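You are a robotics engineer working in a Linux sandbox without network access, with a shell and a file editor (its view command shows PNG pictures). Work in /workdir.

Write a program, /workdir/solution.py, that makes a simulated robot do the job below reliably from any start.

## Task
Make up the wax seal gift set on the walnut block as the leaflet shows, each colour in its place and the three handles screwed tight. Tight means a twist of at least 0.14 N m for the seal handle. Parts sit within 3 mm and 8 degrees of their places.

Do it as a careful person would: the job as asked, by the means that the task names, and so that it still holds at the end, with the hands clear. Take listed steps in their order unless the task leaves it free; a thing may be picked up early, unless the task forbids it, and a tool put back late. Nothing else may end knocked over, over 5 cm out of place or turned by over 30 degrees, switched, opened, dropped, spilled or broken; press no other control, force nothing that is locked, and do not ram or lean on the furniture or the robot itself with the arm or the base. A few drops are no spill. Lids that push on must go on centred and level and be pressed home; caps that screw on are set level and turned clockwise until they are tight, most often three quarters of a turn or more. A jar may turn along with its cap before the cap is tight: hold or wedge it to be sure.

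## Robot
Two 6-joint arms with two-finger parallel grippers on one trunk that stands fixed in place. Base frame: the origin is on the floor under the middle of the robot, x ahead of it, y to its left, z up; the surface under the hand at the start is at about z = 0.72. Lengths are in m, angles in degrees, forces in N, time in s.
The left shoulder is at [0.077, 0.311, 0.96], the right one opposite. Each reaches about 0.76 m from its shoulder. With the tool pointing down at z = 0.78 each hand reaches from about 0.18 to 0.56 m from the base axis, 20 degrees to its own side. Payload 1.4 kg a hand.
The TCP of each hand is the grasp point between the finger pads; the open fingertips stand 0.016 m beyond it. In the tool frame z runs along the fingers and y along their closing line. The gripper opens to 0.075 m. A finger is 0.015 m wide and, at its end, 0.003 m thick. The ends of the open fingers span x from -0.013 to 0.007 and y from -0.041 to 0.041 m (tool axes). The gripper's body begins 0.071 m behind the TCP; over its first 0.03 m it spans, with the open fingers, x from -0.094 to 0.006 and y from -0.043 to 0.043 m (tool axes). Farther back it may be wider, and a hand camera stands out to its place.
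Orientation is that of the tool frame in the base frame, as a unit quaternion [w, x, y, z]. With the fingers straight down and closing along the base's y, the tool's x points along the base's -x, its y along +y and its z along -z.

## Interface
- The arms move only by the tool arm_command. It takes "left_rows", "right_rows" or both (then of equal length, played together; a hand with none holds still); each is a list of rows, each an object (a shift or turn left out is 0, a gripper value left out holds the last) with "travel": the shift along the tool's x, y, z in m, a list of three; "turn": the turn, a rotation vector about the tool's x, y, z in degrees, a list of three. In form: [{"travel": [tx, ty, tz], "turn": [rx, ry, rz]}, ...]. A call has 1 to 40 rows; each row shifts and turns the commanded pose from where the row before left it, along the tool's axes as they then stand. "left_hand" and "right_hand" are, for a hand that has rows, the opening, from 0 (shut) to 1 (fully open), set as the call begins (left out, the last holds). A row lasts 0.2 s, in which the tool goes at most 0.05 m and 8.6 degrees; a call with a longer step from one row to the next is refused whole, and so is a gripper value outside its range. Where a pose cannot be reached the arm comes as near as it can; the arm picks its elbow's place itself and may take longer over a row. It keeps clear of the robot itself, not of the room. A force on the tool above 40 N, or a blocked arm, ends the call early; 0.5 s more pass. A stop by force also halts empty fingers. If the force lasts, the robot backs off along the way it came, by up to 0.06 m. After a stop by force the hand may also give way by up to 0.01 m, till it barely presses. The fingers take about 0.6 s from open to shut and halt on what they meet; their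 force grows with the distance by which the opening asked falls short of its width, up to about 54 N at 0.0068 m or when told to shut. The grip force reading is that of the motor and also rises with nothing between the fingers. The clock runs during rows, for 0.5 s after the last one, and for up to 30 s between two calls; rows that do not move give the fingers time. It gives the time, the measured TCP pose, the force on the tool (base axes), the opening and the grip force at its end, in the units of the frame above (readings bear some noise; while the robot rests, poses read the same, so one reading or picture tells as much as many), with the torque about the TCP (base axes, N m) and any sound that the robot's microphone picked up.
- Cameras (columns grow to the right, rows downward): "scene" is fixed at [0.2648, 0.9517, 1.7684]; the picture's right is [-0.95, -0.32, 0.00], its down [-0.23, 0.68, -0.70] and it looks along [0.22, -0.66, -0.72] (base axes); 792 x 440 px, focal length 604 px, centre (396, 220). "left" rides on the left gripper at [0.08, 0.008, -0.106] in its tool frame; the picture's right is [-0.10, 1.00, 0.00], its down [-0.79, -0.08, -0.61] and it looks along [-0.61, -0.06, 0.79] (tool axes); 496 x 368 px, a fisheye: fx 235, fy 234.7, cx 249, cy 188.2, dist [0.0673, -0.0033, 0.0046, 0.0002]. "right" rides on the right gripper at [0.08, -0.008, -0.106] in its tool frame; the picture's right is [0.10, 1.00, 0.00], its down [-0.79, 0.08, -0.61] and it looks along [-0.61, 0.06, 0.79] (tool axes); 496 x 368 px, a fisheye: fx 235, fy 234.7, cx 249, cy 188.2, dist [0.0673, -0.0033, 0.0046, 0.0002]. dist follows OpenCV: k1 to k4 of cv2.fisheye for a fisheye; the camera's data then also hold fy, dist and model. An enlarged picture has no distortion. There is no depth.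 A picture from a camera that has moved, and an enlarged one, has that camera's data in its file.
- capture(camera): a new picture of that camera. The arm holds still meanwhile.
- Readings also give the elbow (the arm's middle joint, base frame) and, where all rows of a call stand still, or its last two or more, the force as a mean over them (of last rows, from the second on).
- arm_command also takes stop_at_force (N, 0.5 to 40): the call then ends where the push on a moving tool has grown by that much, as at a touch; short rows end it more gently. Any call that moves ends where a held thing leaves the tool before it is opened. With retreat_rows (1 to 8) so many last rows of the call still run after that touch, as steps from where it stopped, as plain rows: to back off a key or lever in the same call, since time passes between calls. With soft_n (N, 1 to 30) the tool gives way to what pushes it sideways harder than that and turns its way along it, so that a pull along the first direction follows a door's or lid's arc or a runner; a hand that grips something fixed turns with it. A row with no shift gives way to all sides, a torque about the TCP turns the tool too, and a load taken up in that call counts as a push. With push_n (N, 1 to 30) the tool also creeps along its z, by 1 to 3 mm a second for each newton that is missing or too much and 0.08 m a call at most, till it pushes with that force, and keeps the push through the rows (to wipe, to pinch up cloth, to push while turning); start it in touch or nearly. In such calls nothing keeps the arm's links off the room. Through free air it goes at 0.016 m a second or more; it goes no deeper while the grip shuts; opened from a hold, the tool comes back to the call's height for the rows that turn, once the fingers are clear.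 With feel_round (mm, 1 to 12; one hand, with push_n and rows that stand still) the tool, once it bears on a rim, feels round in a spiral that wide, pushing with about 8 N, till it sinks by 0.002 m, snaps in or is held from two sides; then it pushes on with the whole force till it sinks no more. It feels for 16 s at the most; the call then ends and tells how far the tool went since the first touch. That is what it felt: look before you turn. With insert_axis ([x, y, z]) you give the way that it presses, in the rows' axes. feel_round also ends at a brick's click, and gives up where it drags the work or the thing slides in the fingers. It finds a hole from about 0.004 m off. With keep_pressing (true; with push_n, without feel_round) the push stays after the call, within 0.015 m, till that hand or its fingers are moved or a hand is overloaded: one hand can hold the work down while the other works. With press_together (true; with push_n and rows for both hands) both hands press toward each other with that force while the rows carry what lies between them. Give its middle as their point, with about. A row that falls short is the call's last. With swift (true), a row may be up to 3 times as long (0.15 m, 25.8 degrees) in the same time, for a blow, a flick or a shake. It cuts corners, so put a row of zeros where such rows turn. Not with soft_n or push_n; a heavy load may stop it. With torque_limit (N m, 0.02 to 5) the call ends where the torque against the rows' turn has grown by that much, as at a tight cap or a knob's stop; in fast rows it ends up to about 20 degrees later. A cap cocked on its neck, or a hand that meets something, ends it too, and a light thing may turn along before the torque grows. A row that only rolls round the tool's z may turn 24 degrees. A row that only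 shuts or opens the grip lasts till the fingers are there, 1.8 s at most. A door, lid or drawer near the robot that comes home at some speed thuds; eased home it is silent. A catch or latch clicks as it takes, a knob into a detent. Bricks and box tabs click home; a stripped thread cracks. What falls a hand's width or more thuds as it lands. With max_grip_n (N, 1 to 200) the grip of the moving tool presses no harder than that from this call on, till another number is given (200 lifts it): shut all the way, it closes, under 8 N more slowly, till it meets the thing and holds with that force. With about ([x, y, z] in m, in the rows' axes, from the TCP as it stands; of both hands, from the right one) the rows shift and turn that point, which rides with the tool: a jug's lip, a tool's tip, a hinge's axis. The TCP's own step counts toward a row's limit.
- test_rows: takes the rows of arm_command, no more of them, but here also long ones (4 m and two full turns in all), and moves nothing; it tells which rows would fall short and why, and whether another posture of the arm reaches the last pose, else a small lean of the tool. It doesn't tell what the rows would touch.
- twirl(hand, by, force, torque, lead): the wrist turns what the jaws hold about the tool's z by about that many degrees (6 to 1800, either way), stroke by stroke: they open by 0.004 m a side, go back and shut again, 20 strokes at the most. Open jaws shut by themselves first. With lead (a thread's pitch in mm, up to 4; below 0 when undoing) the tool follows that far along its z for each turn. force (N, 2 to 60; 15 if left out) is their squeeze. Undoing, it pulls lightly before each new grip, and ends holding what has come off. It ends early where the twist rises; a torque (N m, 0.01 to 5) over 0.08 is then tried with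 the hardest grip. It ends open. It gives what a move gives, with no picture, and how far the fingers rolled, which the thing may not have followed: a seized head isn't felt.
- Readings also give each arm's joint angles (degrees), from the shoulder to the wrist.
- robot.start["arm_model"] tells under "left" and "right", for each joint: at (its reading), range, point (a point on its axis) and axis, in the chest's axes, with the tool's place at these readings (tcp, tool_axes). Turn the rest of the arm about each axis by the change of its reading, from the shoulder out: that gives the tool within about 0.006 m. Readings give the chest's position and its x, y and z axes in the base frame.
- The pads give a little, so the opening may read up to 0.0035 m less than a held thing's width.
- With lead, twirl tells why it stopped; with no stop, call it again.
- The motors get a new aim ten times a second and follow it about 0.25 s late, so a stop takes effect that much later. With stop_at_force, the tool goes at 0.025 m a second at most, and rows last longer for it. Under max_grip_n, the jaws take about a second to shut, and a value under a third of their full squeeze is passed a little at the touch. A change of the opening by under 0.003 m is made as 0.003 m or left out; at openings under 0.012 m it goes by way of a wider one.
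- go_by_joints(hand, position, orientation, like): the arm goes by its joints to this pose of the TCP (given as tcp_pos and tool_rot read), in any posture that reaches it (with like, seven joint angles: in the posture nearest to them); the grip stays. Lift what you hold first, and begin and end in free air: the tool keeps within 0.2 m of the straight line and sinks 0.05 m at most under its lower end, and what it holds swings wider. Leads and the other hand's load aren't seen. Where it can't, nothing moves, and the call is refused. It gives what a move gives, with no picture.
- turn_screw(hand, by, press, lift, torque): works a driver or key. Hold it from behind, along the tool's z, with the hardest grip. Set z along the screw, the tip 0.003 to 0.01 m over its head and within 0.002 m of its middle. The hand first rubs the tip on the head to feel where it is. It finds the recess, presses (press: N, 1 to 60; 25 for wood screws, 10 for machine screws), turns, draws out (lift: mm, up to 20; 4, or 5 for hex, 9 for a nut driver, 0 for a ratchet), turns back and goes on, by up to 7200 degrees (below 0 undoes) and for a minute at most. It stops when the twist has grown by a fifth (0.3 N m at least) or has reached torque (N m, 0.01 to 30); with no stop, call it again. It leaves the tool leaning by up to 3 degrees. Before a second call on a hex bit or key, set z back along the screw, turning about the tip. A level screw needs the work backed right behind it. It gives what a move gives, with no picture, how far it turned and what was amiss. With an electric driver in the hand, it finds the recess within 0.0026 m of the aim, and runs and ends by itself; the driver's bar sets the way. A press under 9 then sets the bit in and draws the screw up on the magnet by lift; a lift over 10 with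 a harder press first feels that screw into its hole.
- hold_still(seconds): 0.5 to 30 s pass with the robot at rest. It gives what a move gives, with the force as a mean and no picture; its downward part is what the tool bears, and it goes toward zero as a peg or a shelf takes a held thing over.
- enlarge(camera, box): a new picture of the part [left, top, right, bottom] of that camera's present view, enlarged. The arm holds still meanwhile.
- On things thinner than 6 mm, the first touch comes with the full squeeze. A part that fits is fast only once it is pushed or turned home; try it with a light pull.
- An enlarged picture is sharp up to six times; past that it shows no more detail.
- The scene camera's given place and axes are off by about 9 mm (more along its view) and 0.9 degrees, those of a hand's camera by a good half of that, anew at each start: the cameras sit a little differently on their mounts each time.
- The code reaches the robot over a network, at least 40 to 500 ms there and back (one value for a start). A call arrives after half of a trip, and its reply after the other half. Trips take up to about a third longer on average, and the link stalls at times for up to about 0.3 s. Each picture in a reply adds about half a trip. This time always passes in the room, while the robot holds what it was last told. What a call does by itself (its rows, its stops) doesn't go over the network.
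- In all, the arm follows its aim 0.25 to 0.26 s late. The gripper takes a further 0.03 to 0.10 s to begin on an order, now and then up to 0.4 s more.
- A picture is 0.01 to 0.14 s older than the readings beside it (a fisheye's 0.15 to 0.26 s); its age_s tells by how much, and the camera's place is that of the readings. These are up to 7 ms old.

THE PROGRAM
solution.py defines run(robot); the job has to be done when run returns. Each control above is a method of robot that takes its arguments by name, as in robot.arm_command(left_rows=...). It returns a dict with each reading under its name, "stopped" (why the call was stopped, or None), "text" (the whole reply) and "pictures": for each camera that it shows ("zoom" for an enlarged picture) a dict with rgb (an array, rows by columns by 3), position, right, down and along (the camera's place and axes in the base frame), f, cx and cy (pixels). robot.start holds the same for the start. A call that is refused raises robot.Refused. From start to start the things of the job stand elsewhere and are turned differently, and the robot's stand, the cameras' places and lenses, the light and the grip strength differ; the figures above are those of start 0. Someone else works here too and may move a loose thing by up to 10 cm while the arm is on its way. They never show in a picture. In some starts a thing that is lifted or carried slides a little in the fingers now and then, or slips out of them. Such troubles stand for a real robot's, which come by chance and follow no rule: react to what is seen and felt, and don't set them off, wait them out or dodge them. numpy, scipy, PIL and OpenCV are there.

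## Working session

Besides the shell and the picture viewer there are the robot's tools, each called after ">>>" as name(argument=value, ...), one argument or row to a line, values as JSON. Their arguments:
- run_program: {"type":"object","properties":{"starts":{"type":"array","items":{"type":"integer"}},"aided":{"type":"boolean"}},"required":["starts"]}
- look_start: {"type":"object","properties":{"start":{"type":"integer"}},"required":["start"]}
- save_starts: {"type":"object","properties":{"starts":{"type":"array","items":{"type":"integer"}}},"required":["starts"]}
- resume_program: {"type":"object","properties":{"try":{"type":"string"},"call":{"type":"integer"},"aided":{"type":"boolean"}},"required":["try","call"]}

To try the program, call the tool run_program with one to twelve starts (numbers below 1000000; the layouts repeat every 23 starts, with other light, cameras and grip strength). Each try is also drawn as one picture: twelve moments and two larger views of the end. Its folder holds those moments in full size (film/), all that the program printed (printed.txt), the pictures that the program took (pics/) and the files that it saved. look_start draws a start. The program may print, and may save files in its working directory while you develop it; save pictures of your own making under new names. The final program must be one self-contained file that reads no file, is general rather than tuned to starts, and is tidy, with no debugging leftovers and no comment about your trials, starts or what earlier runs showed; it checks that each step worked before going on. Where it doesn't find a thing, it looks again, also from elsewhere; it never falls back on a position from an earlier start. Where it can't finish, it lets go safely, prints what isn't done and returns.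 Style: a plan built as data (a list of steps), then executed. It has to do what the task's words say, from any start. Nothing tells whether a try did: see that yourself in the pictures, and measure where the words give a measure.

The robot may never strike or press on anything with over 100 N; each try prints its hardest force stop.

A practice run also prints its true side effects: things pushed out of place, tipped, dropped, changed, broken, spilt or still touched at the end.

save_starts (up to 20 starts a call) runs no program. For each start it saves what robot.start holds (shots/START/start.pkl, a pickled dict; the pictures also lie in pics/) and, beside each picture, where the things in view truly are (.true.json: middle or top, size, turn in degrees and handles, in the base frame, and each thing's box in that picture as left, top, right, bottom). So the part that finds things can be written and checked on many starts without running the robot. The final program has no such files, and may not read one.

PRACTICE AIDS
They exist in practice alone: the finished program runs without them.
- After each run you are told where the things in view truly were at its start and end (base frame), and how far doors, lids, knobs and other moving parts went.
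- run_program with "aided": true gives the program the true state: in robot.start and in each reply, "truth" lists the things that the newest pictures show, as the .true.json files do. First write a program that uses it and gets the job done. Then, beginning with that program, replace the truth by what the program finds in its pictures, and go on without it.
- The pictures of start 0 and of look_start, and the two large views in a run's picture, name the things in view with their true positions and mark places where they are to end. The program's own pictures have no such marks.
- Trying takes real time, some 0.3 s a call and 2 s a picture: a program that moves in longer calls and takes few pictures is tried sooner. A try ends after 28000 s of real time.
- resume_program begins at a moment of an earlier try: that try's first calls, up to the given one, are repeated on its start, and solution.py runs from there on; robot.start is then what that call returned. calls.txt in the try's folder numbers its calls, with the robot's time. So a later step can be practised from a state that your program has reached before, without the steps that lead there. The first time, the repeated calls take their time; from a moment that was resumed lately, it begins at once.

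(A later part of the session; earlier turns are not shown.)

```bash
cd /workdir; ls; ls dev; wc -l dev/{geo,vis,things,hand,see,plan,work,job,tr,build}.py
```

```text
dev
pics
runs
shots
solution.py
start0
am.py
build.py
c14.py
c15.py
c17.py
c19.py
c20.py
c21.py
c22.py
c23.py
c24.py
c25.py
c26.py
c27.py
c28.py
c29.py
c30.py
c31.py
c32.py
c33.py
c34.py
c35.py
c36.py
c37.py
c38.py
c39.py
c40.py
c41.py
c42.py
c43.py
c44.py
c45.py
c46.py
c47.py
c48.py
c49.py
c50.py
c51.py
c52.py
c53.py
c54.py
c55.py
c56.py
c57.py
c58.py
dbg.py
e10.py
e11.py
e12.py
e5.py
e7.py
e8.py
err018.pkl
geo.py
hand.py
job.py
lib.py
loceval.py
mk.sh
ml.py
mo.py
mont.py
old
ov.py
plan.py
poses018.pkl
poses018b.pkl
rec.py
see.py
sm.sh
sv.py
things.py
tr.py
vis.py
work.py
xl.py
  191 dev/geo.py
  147 dev/vis.py
  200 dev/things.py
  238 dev/hand.py
  242 dev/see.py
  187 dev/plan.py
  450 dev/work.py
   51 dev/job.py
  114 dev/tr.py
   11 dev/build.py
 1831 total
```

```bash
cd /workdir/dev; cat geo.py hand.py
```

```text
from collections import namedtuple
from contextlib import suppress
from dataclasses import dataclass
from functools import cache, cached_property
from itertools import product

import cv2
import numpy as np
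from scipy.interpolate import interp1d
from scipy.spatial import ConvexHull
from scipy.spatial.transform import Rotation

# ---------------------------------------------------------------- geometry

MM = 0.001
X, Y, Z = np.eye(3)


def unit(v):
    v = np.asarray(v, float)
    return v / np.maximum(np.linalg.norm(v, axis=-1, keepdims=True), 1e-12)


def length(v):
    return np.linalg.norm(v, axis=-1)


def shift(p):
    T = np.eye(4)
    T[:3, 3] = p
    return T


def frame(R, p=(0, 0, 0)):
    T = shift(p)
    T[:3, :3] = R
    return T


def turn(vector, about=(0, 0, 0)):
    """Rotation by a vector in degrees about a point."""
    R = cv2.Rodrigues(np.radians(np.asarray(vector, float)))[0]
    return frame(R, about - R @ about)


def turn_of(T):
    return Rotation.from_matrix(T[:3, :3]).as_rotvec(degrees=True)


def inv(T):
    return np.linalg.inv(T)


def apply(T, points):
    return np.asarray(points) @ T[:3, :3].T + T[:3, 3]


def angle(a, b):
    return np.degrees(np.arccos(np.clip(unit(a) @ unit(b), -1, 1)))


def swing(a, b):
    """Rotation vector of the shortest turn from direction a to direction b."""
    return unit(np.cross(a, b) + 1e-9 * X) * angle(a, b)


def offset(A, B):
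    """What takes pose A to pose B: a rotation vector and a shift, in the axes that both are given in."""
    return turn_of(B @ inv(A)), B[:3, 3] - A[:3, 3]


def nudged(T, rotation, travel):
    """Poses turned about their own origins and shifted."""
    moved = turn(rotation) @ T
    moved[..., :3, 3] = T[..., :3, 3] + travel
    return moved


def polygon(sides, inner, phase=0.0):
    a = np.radians(phase + (np.arange(sides) + 0.5) * 360 / sides)
    return inner / np.cos(np.pi / sides) * np.stack([np.cos(a), np.sin(a)], 1)


def rectangle(x, y):
    return np.array([[x, y], [-x, y], [-x, -y], [x, -y]]) / 2


def ring(outline, z):
    return np.c_[outline, np.full(len(outline), z)]


def spread(A, B, gap):
    """Points about a gap apart on the segments A-B, and the segment of each."""
    count = np.maximum(1, np.round(length(B - A) / gap)).astype(int)
    index = np.repeat(np.arange(len(A)), count)
    part = (np.arange(count.sum()) - np.repeat(np.cumsum(count) - count, count) + 0.5) / count[index]
    return A[index] + (B - A)[index] * part[:, None], index


class Solid:
    """A convex body, whose square edges may be rounded."""

    def __init__(self, corners, rounding=0.0):
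        hull, self.rounding = ConvexHull(corners), rounding
        self.corners = hull.points[hull.vertices]
        self.planes = hull.equations[np.unique(hull.equations.round(5) + 0.0, axis=0, return_index=True)[1]]
        face = np.repeat(np.arange(len(hull.simplices)), 3)
        k = np.tile(np.arange(3), len(hull.simplices))
        other = hull.neighbors[face, k]
        bend = (hull.equations[face, :3] * hull.equations[other, :3]).sum(1)
        keep = (face < other) & (bend < 0.9999)
        self.ends = [hull.points[hull.simplices[face, (k + i) % 3]][keep] for i in (1, 2)]
        self.sides = hull.equations[face[keep]], hull.equations[other[keep]]
        self.sharp = bend[keep] < 0.6
        self.middle = self.corners.mean(0)
        self.radius = length(self.corners - self.middle).max()

    def distance(self, points):
        return (points @ self.planes[:, :3].T + self.planes[:, 3]).max(-1)

    def entry(self, eye, points):
        """How far from the eye to each point the line of sight enters the body (inf where it misses)."""
        start = self.planes @ np.r_[eye, 1]
        slope = (points - eye) @ self.planes[:, :3].T + 1e-12
        t = -start / slope
        enter, leave = np.where(slope < 0, t, 0).max(1), np.where(slope > 0, t, np.inf).min(1)
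        return np.where(enter < leave, enter, np.inf)

    def edges(self, eye, gap):
        """Points on the edges that face the eye, their directions, and which of them lie on the outline."""
        first, second = (side @ np.r_[eye, 1] > 0 for side in self.sides)
        keep = (first != second) | (first & self.sharp)
        A, B = (end[keep] for end in self.ends)
        points, i = spread(A, B, gap * np.clip(length(B - A) / (30 * MM), 1, 3))
        along = unit(B - A)[i]
        along *= np.sign((np.cross(points - eye, along) * (self.middle - points)).sum(1))[:, None]
        inward, outline = unit(np.cross(points - eye, along)), (first != second)[keep][i]
        cut = sum(abs((side[keep][i, :3] * inward).sum(1)) for side in self.sides) - 1
        return points + inward * (self.rounding * outline * cut)[:, None], along, outline


def prism(outline, low, high, rounding=0.0):
    return Solid(np.r_[ring(outline, low), ring(outline, high)] * MM, rounding * MM)


def lathe(*profile, sides=28):
    return Solid(np.concatenate([ring(polygon(sides, r), z) for z, r in profile]) * MM)


def box(low, high):
    return Solid(np.array(np.meshgrid(*zip(low, high))).reshape(3, -1).T * MM)


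class Shape:
    """A rigid thing made of convex bodies."""

    def __init__(self, *solids):
        self.solids = solids
        self.corners = np.concatenate([s.corners for s in solids])
        self.middle = np.r_[self.corners[:, :2].mean(0), (self.corners[:, 2].min() + self.corners[:, 2].max()) / 2]
        self.radius = length(self.corners - self.middle).max()

    @cached_property
    def surface(self):
        """Points a few millimetres apart all over the thing."""
        points = [self.corners]
        for solid in self.solids:
            steps = [np.linspace(a, b, int((b - a) / (3.5 * MM)) + 2) for a, b in zip(solid.corners.min(0), solid.corners.max(0))]
            grid = np.array(list(product(*steps)))
            depth = grid @ solid.planes[:, :3].T + solid.planes[:, 3]
            onto = grid - solid.planes[depth.argmax(1), :3] * depth.max(1, keepdims=True)
            points.append(onto[(abs(depth.max(1)) < 2 * MM) & (solid.distance(onto) < 0.2 * MM)])
        return np.concatenate(points)

    def distance(self, points):
        return np.min([s.distance(points) for s in self.solids], 0)

    def entry(self, eye, points):
        return np.min([s.entry(eye, points) for s in self.solids], 0)

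    def edges(self, eye, gap):
        """Visible edge points; along an outline the thing lies to the right in the picture."""
        found = []
        for solid in self.solids:
            points, along, outline = solid.edges(eye, gap)
            beside = points - 0.2 * MM * unit(np.cross(points - eye, along))
            entry = np.min([np.full(len(points), np.inf)]
                           + [s.entry(eye, beside) for s in self.solids if s is not solid], 0)
            keep = (entry > 1.005) & (np.isinf(entry) | (entry > 1.02) | ~outline)
            found.append((points[keep], along[keep], (outline & np.isinf(entry))[keep]))
        return [np.concatenate(x) for x in zip(*found)]


# ---------------------------------------------------------------- the robot

SIDE = {"left": 1.0, "right": -1.0}
JOINT_RANGE = np.array([[-140, 140], [-88, 118], [16, 175], [-88, 88], [-88, 88], [-118, 118]], float)
UPPER_ARM, FOREARM, ELBOW_KINK = 0.264, 0.2523, 13.77
WRIST = np.array([-0.044, 0, -0.1663])
PADS = np.array([-2, 0, 7]) * MM
FULL_OPENING, PAD_GIVE = 0.075, 0.033 * MM


def finger_solids(side):
    """A finger whose pad lies at y = 0, from sections (z, x from, x to, y from, y to)."""
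    sections = [(16, -4.3, 5, 0, 2), (14, -6.8, 6.5, 0, 2.7), (-12, -29, 6.5, 0, 7.5), (-53, -80, 6.5, 3.8, 25)]
    corners = [[(x, side * y, z) for x in (a, b) for y in (c, d)] for z, a, b, c, d in sections]
    return [Solid(np.concatenate(part) * MM) for part in (corners[:3], corners[2:])]


FINGERS = {side: Shape(*finger_solids(side)) for side in (-1, 1)}
PALM = Shape(box((-90, -43, -101), (8, 43, -62)))
BODY = Shape(*PALM.solids, box((55, -28, -135), (106, 28, -92)), prism(polygon(8, 30) - (44, 0), -240, -101))


def tool_pose(p, heading=0.0, lean=0.0):
    """Fingers down, turned to a heading and leaning out along it, with the camera behind."""
    return shift(p) @ turn(Z * heading) @ turn(Y * (180 - lean))


def hub(name):
    return np.array([0.06, 0.3 * SIDE[name], 0.96])


def joint_angles(name, T):
    x, z = T[..., :3, 0], T[..., :3, 2]
    wrist = T[..., :3, 3] + T[..., :3, :3] @ WRIST - hub(name)
    outward = unit(wrist * [1, 1, 0])
    pitch = np.arctan2((z * outward).sum(-1), z[..., 2]) % (2 * np.pi)
    out = (wrist * outward).sum(-1) - 0.02 - 0.074 * np.sin(pitch)
    up = wrist[..., 2] - 0.074 * np.cos(pitch)
    upper, fore = UPPER_ARM, FOREARM
    cosine = (out ** 2 + up ** 2 - upper ** 2 - fore ** 2) / (2 * upper * fore)
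    bend = np.arccos(np.clip(cosine, -1, 1))
    shoulder = np.arctan2(out, up) - np.arctan2(fore * np.sin(bend), upper + fore * np.cos(bend))
    elbow = bend + np.radians(ELBOW_KINK)
    level = np.cos(pitch)[..., None] * outward - np.sin(pitch)[..., None] * Z
    return np.degrees(np.stack([
        np.arctan2(wrist[..., 1], wrist[..., 0]), shoulder, elbow - np.maximum(cosine - 1, 0), pitch - shoulder - elbow,
        np.arcsin(np.clip((z * np.cross(Z, outward)).sum(-1), -1, 1)),
        np.arctan2((np.cross(level, x) * z).sum(-1), (level * x).sum(-1))], -1))


def pose_at(name, angles):
    base, shoulder, elbow, wrist, side, roll = angles
    arm = shift(hub(name)) @ turn(Z * base) @ shift(0.02 * X) @ turn(Y * shoulder)
    arm = arm @ shift(UPPER_ARM * Z) @ turn(Y * (elbow - ELBOW_KINK)) @ shift(FOREARM * Z) @ turn(Y * (wrist + ELBOW_KINK))
    return arm @ shift(0.074 * Z) @ turn(-X * side) @ turn(Z * roll) @ shift(-WRIST)


def bent(name, T, by):
    """Where a tool pose goes when the joints turn on by some degrees."""
    angles = joint_angles(name, T)
    return pose_at(name, angles + by) @ inv(pose_at(name, angles)) @ T


def between(A, B, step=0.04, degrees=7.5):
    rotation, travel = offset(A, B)
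    n = int(max(1, np.ceil(length(travel) / step), np.ceil(length(rotation) / degrees)))
    return [nudged(A, rotation * i / n, travel * i / n) for i in range(1, n + 1)]


class Setback(Exception):
    """A step has not worked."""


Load = namedtuple("Load", "part hold width")


class Hand:
    """One arm with its camera.

    Its poses are true ones in the block's frame. They follow from the readings by where the robot stands (base),
    what the joints' readings lack (bias) and what the last picture showed beyond that (error)."""

    def __init__(self, robot, name):
        self.robot, self.name, self.reply = robot, name, robot.start
        self.lens = robot.start["pictures"][name]
        self.base, self.bias, self.error = np.eye(4), np.zeros(6), np.zeros((2, 3))
        self.doubt, self.anchors = np.diag([30.0, 30, 30, 5, 3, 3, 3, 3, 3]) ** 2, []
        self.aim, self.load, self.parked = self.reading, None, False
        axes = np.array([self.lens[k] for k in ("right", "down", "along")]).T
        self.mount = inv(self.reading) @ frame(Rotation.from_matrix(axes).as_matrix(), self.lens["position"])

    def read(self, what):
        return self.reply[f"{self.name}_{what}"]

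    @property
    def reading(self):
        return frame(Rotation.from_quat(np.roll(self.read("tool_rot"), -1)).as_matrix(), self.read("tcp_pos"))

    @property
    def pose(self):
        return nudged(self.reckoned(), *self.error)

    @property
    def width(self):
        return self.read("width")

    @property
    def holding(self):
        return self.load is not None and self.width > 3 * MM

    def reckoned(self, more=0):
        return self.base @ bent(self.name, self.reading, self.bias + more)

    def as_read(self, T):
        return bent(self.name, inv(self.base) @ nudged(T, *-self.error), -self.bias)

    def correct(self, tool, anchor):
        """Takes a pose for the true one. An anchor in a new posture also improves base and bias, by a Kalman step."""
        def gap(T):
            rotation, travel = offset(self.reckoned(), T)
            return np.r_[travel / MM, rotation]

        angles, at_ease = joint_angles(self.name, self.reading), length(offset(self.reading, self.aim)[1]) < 4 * MM
        if anchor and at_ease and all(abs(angles - other).max() > 8 for other in self.anchors):
            H = np.c_[np.eye(6)[:, :3], np.transpose([gap(self.reckoned(more)) for more in np.eye(6)])]
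            gain = self.doubt @ H.T @ inv(H @ self.doubt @ H.T + np.diag([1.5] * 3 + [0.45] * 3) ** 2)
            step = gain @ gap(tool)
            self.base, self.bias = shift(step[:3] * MM) @ self.base, self.bias + step[3:]
            self.doubt = self.doubt - gain @ H @ self.doubt
            self.anchors.append(angles)
        self.error = np.array(offset(self.reckoned(), tool))

    def angles(self, T):
        return joint_angles(self.name, inv(self.base) @ T) - self.bias

    def room(self, T):
        """Degrees left to the nearest joint's end or to the robot's body; below zero the pose is out of reach."""
        angles = self.angles(T)
        inward = -SIDE[self.name] * angles[..., 0]
        body = np.minimum(70 - inward, 170 - angles[..., 2] - np.maximum(inward, 12))
        return np.minimum(np.minimum(angles - JOINT_RANGE[:, 0], JOINT_RANGE[:, 1] - angles).min(-1), body)

    def gripper(self):
        return [(FINGERS[s], self.pose @ shift(s * Y * self.width / 2)) for s in (-1, 1)] + [(PALM, self.pose)]

    def carried(self):
        return [(self.load.part.form.shape, self.pose @ inv(self.load.hold))] if self.load else []

    def follow(self, poses, opening=None, rest=1, pressing=False, **options):
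        """Leads the tool through poses, and tells whether a limit that was asked for has stopped it.

        In free air, a part of what the tool lags behind its aim is made up for from then on."""
        chain = [self.aim]
        for T in poses:
            chain += between(chain[-1], self.as_read(T), 0.048, 8.4)
        rows = [{"travel": S[:3, 3].tolist(), "turn": turn_of(S).tolist()} for S in inv(chain)[:-1] @ np.array(chain)[1:]]
        rows += [{}] * rest
        if opening is not None:
            options[f"{self.name}_hand"] = float(np.clip(opening / FULL_OPENING, 0, 1))
        self.parked = False
        for i in range(0, len(rows), 40):
            self.reply = self.robot.arm_command(**{f"{self.name}_rows": rows[i:i + 40]}, **options)
            if self.reply["stopped"]:
                break
        stopped = self.reply["stopped"]
        self.aim = self.reading if stopped else chain[-1]
        if len(poses) and not pressing:
            rotation, travel = offset(self.reading, self.aim)
            self.aim = nudged(self.reading, (0.7 * rotation).clip(-0.6, 0.6), (0.7 * travel).clip(-2 * MM, 2 * MM))
        if self.load and abs(self.width - self.load.width) > 5 * MM:
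            self.load = self.load._replace(width=self.width)
            raise Setback(f"the {self.load.part.name} has slipped")
        if stopped and not {"torque_limit", "stop_at_force"} & set(options):
            raise Setback(f"the {self.name} arm was stopped: {stopped}")
        return bool(stopped)

    def move(self, T, step=0.02, **options):
        return self.follow(between(self.pose, T, step), **options)

    def shut(self, force):
        self.follow([], opening=0, rest=3, max_grip_n=force)

    def open(self, opening):
        self.load = None
        self.follow([], opening=opening, rest=3)

    def arc(self, *vias):
        """Poses from here through some others with the joints turning evenly, within their ranges."""
        angles, path = self.angles(np.array([self.pose, *vias])), []
        angles[1:-1] = angles[1:-1].clip(JOINT_RANGE[:, 0] + 5, JOINT_RANGE[:, 1] - 5)
        for first, last in zip(angles, angles[1:]):
            count, excess = 1, 1
            while excess >= 1 and abs(last - first).max() > 0.1:
                count = int(np.ceil(count * excess * 1.01))
                poses = [self.base @ pose_at(self.name, q + self.bias) for q in np.linspace(first, last, count)]
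                excess = max(max(length(r) / 8, length(p) / 0.045) for r, p in map(offset, poses, poses[1:]))
                path += poses[1:] * int(excess < 1)
        return path

    def vantages(self, point, distance, aside=0):
        """Poses that show a point above the fingertips, with costs that favour near and steep views."""
        x, y, _ = point - apply(self.base, hub(self.name))
        found = []
        for factor, above, lean in product((1, 1.2, 1.45, 1.75), (21, 31), range(-10, 50, 5)):
            T = tool_pose([0, 0, 0], np.degrees(np.arctan2(y, x)) + aside, lean)
            sight = T @ self.mount @ turn(X * above) @ shift(Z * distance * factor)
            T = shift(point - sight[:3, 3]) @ T
            if self.room(T) > 20:
                found.append((factor / abs(sight[2, 2]) ** 1.5 + 0.03 * above, T))
        return sorted(found, key=lambda f: f[0])

    def look(self, point, radius):
        """An enlarged picture of what lies round a point."""
        local = apply(inv(self.pose @ self.mount), point)
        off_axis = min(np.arctan2(length(local[:2]), local[2]), 1.0)
        bent = off_axis * np.polyval(np.r_[self.lens["dist"][::-1], 1], off_axis ** 2)
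        pixel = unit(local[:2]) * bent * self.lens["f"] + [self.lens["cx"], self.lens["cy"]]
        half = np.clip(np.arctan2(radius, length(local)) * self.lens["f"], 40, 110)
        middle = np.clip(pixel, half, np.array(self.lens["rgb"].shape[1::-1]) - half)
        return self.enlarge(np.r_[middle - half, middle + half])

    def enlarge(self, window):
        picture = self.robot.enlarge(camera=self.name, box=[int(v) for v in window])["pictures"]["zoom"]
        return View(picture, self.pose @ self.mount)

    def calibrate(self):
        """Finds how the camera sits on its mount from where the open fingertips show."""
        view, tool = self.enlarge([149, 130, 349, 330]), self.pose
        dark = np.clip((np.percentile(view.tone[..., 0], 85) - 0.35 - view.tone[..., 0]) / 0.4, 0, 1)
        fingers = Shape(*[Solid(s.corners + side * Y * self.width / 2) for side in FINGERS for s in FINGERS[side].solids])
        roots = [(Shape(box((-90, -80, -101), (8, 80, -35))), tool)]
        T, score = max((fit(view, fingers, tool @ shift(np.array([x, y, 0]) * MM), 0.2, 6, roots, dark, 14, tool, np.zeros(3))
                        for x, y in product(range(-10, 11, 5), repeat=2)), key=lambda f: f[1])
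        if score > 0.35:
            self.mount = inv(T @ shift(0.9 * MM * Z)) @ view.pose
        return score > 0.35
```

```bash
cd /workdir/dev; cat vis.py things.py
```

```text
# ---------------------------------------------------------------- pictures

GAMMA = 1.5
TONES = np.float32([[0.3, 2, 0], [0.5, -2, 1.5], [0.2, 0, -1.5]]) / GAMMA

# Where each colour lies in the plane of red over green and green over blue.
PALETTE = {
    "plain": [(0, 0.05), (0.3, 0.4), (0.55, 0.55), (0.62, 0.65), (0.65, 0.3), (1.0, 0.35), (-0.1, 0.15)],
    "red": [(2.1, 0.05), (1.65, 0.05), (1.7, 0.35)],
    "green": [(-1.1, 0.5), (-0.85, 0.45), (-0.58, 0.3), (-0.45, 0.62), (-0.1, 0.65)],
    "blue": [(-0.6, -0.72), (-0.35, -0.45), (-0.05, -0.48)],
    "purple": [(0.9, -0.85), (0.65, -0.6), (0.95, -0.58)],
    "teal": [(-1.25, 0), (-0.8, 0)],
    "pink": [(1.05, -0.17), (0.8, -0.1)],
    "gold": [(0.5, 1.55), (0.5, 1.1), (0.2, 0.95), (0.8, 1.3), (1.05, 1.9)],
}


@cache
def nearness(colour, faded):
    """A table over the colour plane: 1 where this colour is the nearest by far, 0 where another is.

    A faded colour, as glare leaves it, has only to be told from the plain ones."""
    grid = np.dstack(np.meshgrid(*[np.arange(-2.5, 2.5, 0.05)] * 2))
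    own, others = PALETTE[colour], [spot for name in PALETTE if name != colour for spot in PALETTE[name]]
    if faded:
        own, others = np.r_[own, np.array(own[:2]) * 0.5, np.array(own[:1]) * 0.3], PALETTE["plain"] + PALETTE["gold"]
    own, others = (length(grid[:, :, None] - np.array(spots)).min(2) for spots in (own, others))
    return np.clip(0.5 + 2 * (others - own), 0, 1).astype(np.float32)


def sample(image, pixels):
    grid = pixels.astype(np.float32).reshape(len(pixels), -1, 2)
    values = cv2.remap(image, grid, None, cv2.INTER_LINEAR, borderMode=cv2.BORDER_REPLICATE)
    return values.reshape(pixels.shape[:-1] + image.shape[2:])


class View:
    """An enlarged picture. tone holds log brightness, red over green and green over blue."""

    def __init__(self, picture, pose):
        self.rgb, self.pose = picture["rgb"], pose
        self.f, self.centre = picture["f"], np.array([picture["cx"], picture["cy"]]) - 0.5
        self.light = cv2.GaussianBlur((self.rgb.astype(np.float32) + 15) ** GAMMA, (0, 0), 0.8)
        self.tone = np.log(self.light) @ TONES
        self.outline = cache(self.outline)

    @property
    def eye(self):
        return self.pose[:3, 3]

    def likeness(self, colour, faded=False):
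        bright = self.tone[..., 0]
        if colour == "pale":
            return np.clip(2 * (bright - np.percentile(bright, 25) - 0.15), 0, 1)
        if colour == "white":
            tint = length(self.tone[..., 1:] - np.float32([0.1, 0.15]))
            return np.clip(5 * (bright - np.median(bright) - 0.15), 0, 1) * np.clip(2.7 - 9 * tint, 0, 1)
        like = sample(nearness(colour, faded and colour != "gold"), (self.tone[..., 1:] + 2.5) / 0.05)
        glare = (self.rgb[..., 1] > 225) * (self.tone[..., 1] < 0.15) * np.clip(0.5 + 2 * self.tone[..., 2], 0, 1)
        return np.maximum(like, glare) if colour == "gold" else like

    def outline(self, colour):
        """What lies inside the outline of a part of this colour, brass included; a tea light's cup has none of its own."""
        return None if colour == "white" else np.maximum(self.likeness(colour, faded=True), self.likeness("gold"))

    def pixels(self, points):
        local = (points - self.eye) @ self.pose[:3, :3]
        return local[..., :2] / np.maximum(local[..., 2:], 1e-3) * self.f + self.centre

    def rays(self, pixels):
        flat = (np.asarray(pixels, float) - self.centre) / self.f
        return unit(np.concatenate([flat, np.ones_like(flat[..., :1])], -1) @ self.pose[:3, :3].T)

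    def on_level(self, pixels, z):
        rays = self.rays(pixels)
        return self.eye + rays * (z - self.eye[2]) / np.minimum(rays[..., 2:], -1e-3)

    def shows(self, pixels, border=3):
        return ((pixels > border) & (pixels < np.array(self.rgb.shape[1::-1]) - 1 - border)).all(-1)

    def hidden(self, points, things):
        hidden = np.zeros(len(points), bool)
        for shape, T in things:
            back = inv(T)
            hidden |= shape.entry(apply(back, self.eye), apply(back, points)) < 0.99
        return hidden


def edge_marks(view, shape, T, likeness, blockers, span):
    """Looks across every visible edge of a shape for steps in the picture."""
    gap = max(0.6 * MM, 5 * length(T[:3, 3] - view.eye) / view.f)
    points, along, outline = shape.edges(apply(inv(T), view.eye), gap)
    points, along = apply(T, points), along @ T[:3, :3].T
    pixels = view.pixels(points)
    keep = view.shows(pixels)
    keep[keep] = ~view.hidden(points[keep], blockers)
    if keep.sum() < 12:
        return None
    points, along, outline, pixels = points[keep], along[keep], outline[keep], pixels[keep]
    tangent = unit(view.pixels(points + 1e-4 * along) - pixels)
    normal = tangent[:, ::-1] * [-1, 1]
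    steps = np.arange(-np.ceil(span) - 4, np.ceil(span) + 5)
    line = pixels[:, None] + steps[:, None] * normal[:, None]
    light = np.mean([sample(view.light, line + k * tangent[:, None]) for k in (-2, 0, 2)], 0)
    change = length((light[:, 2:] - light[:, :-2]) / cv2.blur(light, (11, 1))[:, 1:-1] @ TONES)
    before, peak, after = change[:, 2:-4], change[:, 3:-3], change[:, 4:-2]
    place = steps[4:-4] + 0.5 * np.clip((before - after) / np.minimum(before - 2 * peak + after, -1e-6), -1, 1)
    weight = (peak >= before) * (peak > after) * peak ** 2 / (peak ** 2 + 0.07 ** 2) * (peak > 0.025)
    if likeness is not None:
        like = sample(likeness, line)
        inside, outside = like[:, 7:-1], like[:, 1:-7]
        weight = weight * np.where(outline[:, None], np.clip(0.2 + 0.3 * inside + inside - outside, 0.03, 1), 0.7)
    return points, normal, place, weight


def fit(view, shape, T, turns, shifts, blockers, likeness=None, span=12.0, expected=None, pivot=None):
    """Moves a shape till its edges lie on the picture's, and tells what share of them do.

    turns (degrees, about the pivot) and shifts (mm) tell how far it is likely to be from the expected pose:
    one number, one for each axis, or three directions as columns."""
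    pivot = shift(shape.middle if pivot is None else pivot)
    expected = (T if expected is None else expected) @ pivot
    turns, shifts = (np.array(v) if np.ndim(v) == 2 else np.eye(3) * v for v in (turns, shifts))
    widths = [span * 0.6 ** i for i in range(12) if span * 0.6 ** i > 1.2] + [1.0, 0.8]
    for width in widths:
        marks = edge_marks(view, shape, T, likeness, blockers, 2.5 * width)
        if marks is None:
            return T, 0.0
        points, normal, place, weight = marks
        local = (points - view.eye) @ view.pose[:3, :3]
        pull = np.c_[normal, -(normal * local[:, :2]).sum(1) / local[:, 2]] * view.f / local[:, 2:]
        pull = pull @ view.pose[:3, :3].T
        J = np.c_[np.cross(points - (T @ pivot)[:3, 3], pull) @ np.radians(turns), pull @ shifts * MM]
        rotation, travel = offset(T @ pivot, expected)
        home = np.r_[inv(turns) @ rotation, inv(shifts) @ travel / MM]
        step = np.zeros(6)
        for _ in range(4):
            near = weight * np.exp(-0.5 * ((place - (J @ step)[:, None]) / width) ** 2)
            total = near.sum(1) + 1e-9
            trust = total / (total + 0.15) / (2.0 * width) ** 2
            target = (near * place).sum(1) / total
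            step = np.linalg.solve(J.T @ (J * trust[:, None]) + np.eye(6), J.T @ (trust * target) + home)
        T = nudged(T @ pivot, turns @ step[:3], shifts @ step[3:] * MM) @ inv(pivot)
    return T, float((weight * np.exp(-0.5 * ((place - (J @ step)[:, None]) / 1.2) ** 2)).max(1).mean())


# ---------------------------------------------------------------- the kit
# Sizes are in mm. Places are given in the block's frame: from the middle of its top, x from the lettering to
# the far edge, z up.

TABLE, POCKET_DEPTH = -28 * MM, 6.8 * MM
POCKETS = {
    "slot 1": ((0, 105), lambda e: rectangle(91.7 + 2 * e, 14.2 + 2 * e)),
    "slot 2": ((0, 75), lambda e: rectangle(91.7 + 2 * e, 14.2 + 2 * e)),
    "slot 3": ((0, 45), lambda e: rectangle(91.7 + 2 * e, 14.2 + 2 * e)),
    "slot 4": ((0, 15), lambda e: rectangle(91.7 + 2 * e, 14.2 + 2 * e)),
    "round pocket": ((-36, -98), lambda e: polygon(16, 19.8 + e)),
    "triangular pocket": ((-32, -40), lambda e: polygon(3, 10.5 + e, 180)),
    "hexagonal pocket": ((36, -100), lambda e: polygon(6, 14 + e)),
    "square pocket": ((36, -40), lambda e: polygon(4, 12.5 + e)),
}
BOARD, PEG_STRIP = box((-120, -370, -28), (120, 370, -19)), box((20, -355, -19), (70, -175, -13))
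FRAME, BLOCK = box((-88, -143, -19), (88, 143, -10)), box((-75, -130, -10), (75, 130, 0))
PEGS = [prism(polygon(8, 3) + (45, y), -13, -4) for y in (-200, -265, -330)]


class Fixture(Shape):
    """The block in its frame on the board. Of the pockets, the rims show and a part of the pale floors."""

    def __init__(self):
        super().__init__(BOARD, PEG_STRIP, FRAME, BLOCK, *PEGS)
        self.feet = [ring(rectangle(151.5, 261.5), -10.3) * MM, ring(rectangle(176, 286), -19) * MM]
        self.rings = [[ring(outline(e) + middle, z) * MM for e, z in ((0, -6.6), (0, -1), (0.75, 0))]
                      for middle, outline in POCKETS.values()]

    def edges(self, eye, gap):
        def sides(loop):
            return unit(np.roll(loop, -1, 0) - loop)

        def depth_inside(points, loop):
            seen = eye + (points - eye) * (loop[0, 2] - eye[2]) / (points[:, 2:] - eye[2])
            return ((seen[:, None] - loop) * np.cross(Z, sides(loop))).sum(-1).min(1)

        points, along, _ = super().edges(eye, gap)
        found = [(points, along, np.zeros(len(points), bool))]
        for loop in self.feet:
            points, i = spread(loop, np.roll(loop, -1, 0), 3 * gap)
            keep = RAISED.entry(eye, points) > 0.99
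            found.append((points[keep], sides(loop)[i][keep], np.zeros(keep.sum(), bool)))
        for loops in self.rings:
            for loop in loops:
                points, i = spread(loop, np.roll(loop, -1, 0), gap)
                inside = [depth_inside(points, other) for other in loops if other is not loop]
                pale = np.min(inside, 0) > 0
                keep = pale | ((loop is loops[2]) & (inside[0] < -3 * MM))
                found.append((points[keep], -sides(loop)[i][keep], pale[keep]))
        return [np.concatenate(x) for x in zip(*found)]


class Relief:
    """The heights of what is on the table, on a grid of millimetres."""
    HALF = np.array([420, 640])

    def __init__(self, things=(), heights=None):
        self.heights = np.full(2 * self.HALF, TABLE, np.float32) if heights is None else heights.copy()
        for shape, T in things:
            for solid in shape.solids:
                corners = self.cells(apply(T, solid.corners))
                i, j = np.mgrid[tuple(slice(c.min(), c.max() + 1) for c in corners)]
                planes = solid.planes @ inv(T)
                side = (np.dstack([i, j]) - self.HALF) * MM @ planes[:, :2].T + planes[:, 3]
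                level = -side / np.where(abs(planes[:, 2]) < 1e-6, 1e-6, planes[:, 2])
                top, bottom = level[..., planes[:, 2] > -1e-6].min(-1), level[..., planes[:, 2] <= -1e-6].max(-1)
                self.heights[i, j] = np.maximum(self.heights[i, j], np.where(top > bottom, top, TABLE))

    def cells(self, points):
        return tuple(np.clip(np.rint(points[..., k] / MM).astype(int) + n, 0, 2 * n - 1) for k, n in enumerate(self.HALF))

    def pocketed(self):
        heights = self.heights.copy()
        for middle, outline in POCKETS.values():
            cv2.fillConvexPoly(heights, np.int32(np.rint(outline(0) + middle + self.HALF))[:, ::-1], -POCKET_DEPTH)
        return Relief(heights=heights)

    def widened(self, mm):
        return Relief(heights=(cv2.dilate if mm > 0 else cv2.erode)(self.heights, np.ones((2 * abs(mm) + 1,) * 2)))

    def gap(self, points):
        return points[..., 2] - self.heights[self.cells(points)]

    def landings(self, points, direction, ahead):
        """The distances ahead at which points that go in a direction touch down."""
        down = self.gap(points + ahead[:, None, None] * direction).min(1) <= 0
        return ahead[1:][down[1:] & ~down[:-1]]


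FIXTURE, RAISED, HERE = Fixture(), Shape(BOARD, FRAME, BLOCK), np.eye(4)
FLOORS = Shape(*[prism(outline(-1) + middle, -4, -3) for middle, outline in POCKETS.values()])
GROUND = Relief([(FIXTURE, HERE)])
SURFACE = GROUND.pocketed()
FOOTING = SURFACE.widened(-2)


def tilted(tilt, bearings):
    return [(turn(Z * bearing) @ turn(Y * tilt))[:3, 2] for bearing in bearings]


def spins(count, axis=Z, about=(0, 0, 0)):
    return np.array([turn(axis * 360 * i / count, about) for i in range(count)])


# Where a part may be pinched. The place is a frame on the part with the pads closing along y and the tool coming
# down z, leaning by one of the angles. The fingertips go this deep below it; None puts the pads' middle on it.
# A part that yields rolls into line with pads that meet it askew.
Pinch = namedtuple("Pinch", "place width gap angles depth yields cost")


class Form:
    """A kind of part. rests and leanings are its directions that point up when it lies level or against something,
    turns are those that leave it as it was, slides those that leave most of its edges in line, and from its tips
    it falls back by itself when it is let go."""
    tips, slides, stable, play = [], [], 1, 2.5 * MM

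    def lean(self, T):
        return min(angle(T[2, :3], up) for up in self.rests)

    def usual(self, T):
        return np.interp(T[2, :3] @ self.rests[0], [-0.9, -0.1, 1], [0.55, 0.88, 1])

    def as_felt(self, hold, width):
        """The hold that agrees with the width between the fingers."""
        return hold

    def apart(self, A, B):
        """The angle between two poses."""
        traces = (A[:3, :3].T @ B[:3, :3] * self.turns[:, :3, :3]).sum((1, 2))
        return np.degrees(np.arccos(np.clip((traces.max() - 1) / 2, -1, 1)))


class Stick(Form):
    shape = skin = Shape(prism(rectangle(90, 13), 0, 15, rounding=1.4))
    rests, leanings, yaw_step, guesses = [Z, Y], [unit(Z + Y), unit(Z - Y)], 6, 4
    turns = (spins(2)[:, None] @ spins(2, X, shape.middle)).reshape(-1, 4, 4)
    tips, stable, squeeze = [30 * X, -30 * X], 2, 20
    slides = [shift(11 * MM * X), shift(-11 * MM * X)]
    pinches = [Pinch(shift([x * MM, 0, 7.5 * MM]) @ turn(X * roll) @ shift(Z * height / 2 * MM), width, 7,
                     range(-45, 61, 15), depth, True, abs(x) / 50 + (7 - depth) / 2)
               for x in (-24, 0, 24) for roll, width, height, depth in
               ((0, 13, 15, 7), (0, 13, 15, 4.5), (90, 15, 13, 6), (90, 15, 13, 3.5))]

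    def as_felt(self, hold, width):
        return hold if (abs(hold[1, 1]) > 0.7) == (width < 14 * MM) else turn(X * 90, self.shape.middle) @ hold


class TeaLight(Form):
    shape, skin = Shape(lathe((0, 18.55), (15.8, 18.55))), Shape(lathe((15.3, 18.55), (15.8, 18.55)))
    rests, leanings, yaw_step, guesses = [Z], tilted(22, [0]), 45, 5
    turns, squeeze = spins(36), 10
    pinches = [Pinch(shift(16 * MM * Z), 38, 8, range(-30, 51, 10), 8, False, 0)]


class Die(Form):
    yaw_step, guesses, squeeze, stable, tips = 12, 10, 40, 2, [30 * X, -30 * X, 30 * Y, -30 * Y]

    def __init__(self, sides, inner, phase=0):
        stud = lathe((16, 3.95), (23.5, 3.95), (25, 2.95), sides=20)
        self.shape = self.skin = Shape(prism(polygon(sides, inner, phase), 0, 16, rounding=0.3), stud)
        bearings = np.linspace(0, 360 / sides, 12 // sides, endpoint=False)
        self.rests = [Z] + tilted(90, [phase + 180])
        self.leanings = tilted(21, bearings) + tilted(42, bearings) + tilted(150, bearings[::2])
        self.turns = spins(sides)
        by_stud = [Pinch(shift(25 * MM * Z) @ turn(Z * spin), 7.9, 4.5, range(-60, 101, 10), 8, False, 0)
                   for spin in range(0, 360 // sides, 15)]
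        edge = turn(Z * (phase + 180)) @ shift(np.array([inner * (2 if sides == 3 else 1), 0, 8]) * MM) @ turn(Y * 90)
        by_faces = [Pinch(edge @ turn(Z * spin), 16, 6, range(-45, 46, 15), 13 if sides == 3 else 6.5, True, 1)
                    for spin in (90, -90)]
        by_sides = [Pinch(shift(8 * MM * Z) @ turn(X * flip) @ shift(8 * MM * Z) @ turn(Z * (phase + spin)),
                          inner * (3 if sides == 3 else 2), 6, range(-45, 61, 15), 10, False, 2)
                    for flip in (0, 180) for spin in (90, -90)]
        self.pinches = by_stud + by_faces + by_sides


class Handle(Form):
    shape = Shape(lathe((0, 7.9), (12, 7.9)), lathe((12, 7.9), (16.5, 9.4), (26, 6.9)),
                  lathe((26, 6.9), (50, 13.45), (66, 13.45), (70, 11.3), (75, 5.9)))
    skin = Shape(*shape.solids[1:])
    rests, leanings, yaw_step, guesses = tilted(83, [0]) + [Z], tilted(105, [0]), 10, 5
    turns, tips, squeeze, play = spins(60), [18 * Y, -18 * Y], 30, 4 * MM
    pinches = [Pinch(shift(58 * MM * Z), 27, 11, [*range(-150, -29, 15), *range(15, 151, 9)], None, False, 0)]
    pinches += [Pinch(shift(z * MM * Z) @ turn(Y * 90) @ turn(Z * spin), width, 6, range(-45, 46, 15), depth, False, cost)
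                for z, width, depth, cost in ((56, 27, 6, 3), (56, 27, 3, 5), (56, 27, 1, 8), (6, 16, 5, 5), (6, 16, 2, 8))
                for spin in (0, 180)]


Part = namedtuple("Part", "name colour form")
STICK, HANDLE = Stick(), Handle()
PARTS = {part.name: part for part in [
    Part("red stick", "red", STICK), Part("green stick", "green", STICK),
    Part("blue stick", "blue", STICK), Part("purple stick", "purple", STICK),
    Part("tea light", "white", TeaLight()),
    Part("pink handle", "pink", HANDLE), Part("teal handle", "teal", HANDLE), Part("yellow handle", "gold", HANDLE),
    Part("triangular die", "gold", Die(3, 10, 180)), Part("square die", "gold", Die(4, 12)),
    Part("hexagonal die", "gold", Die(6, 13.5)),
]}
```

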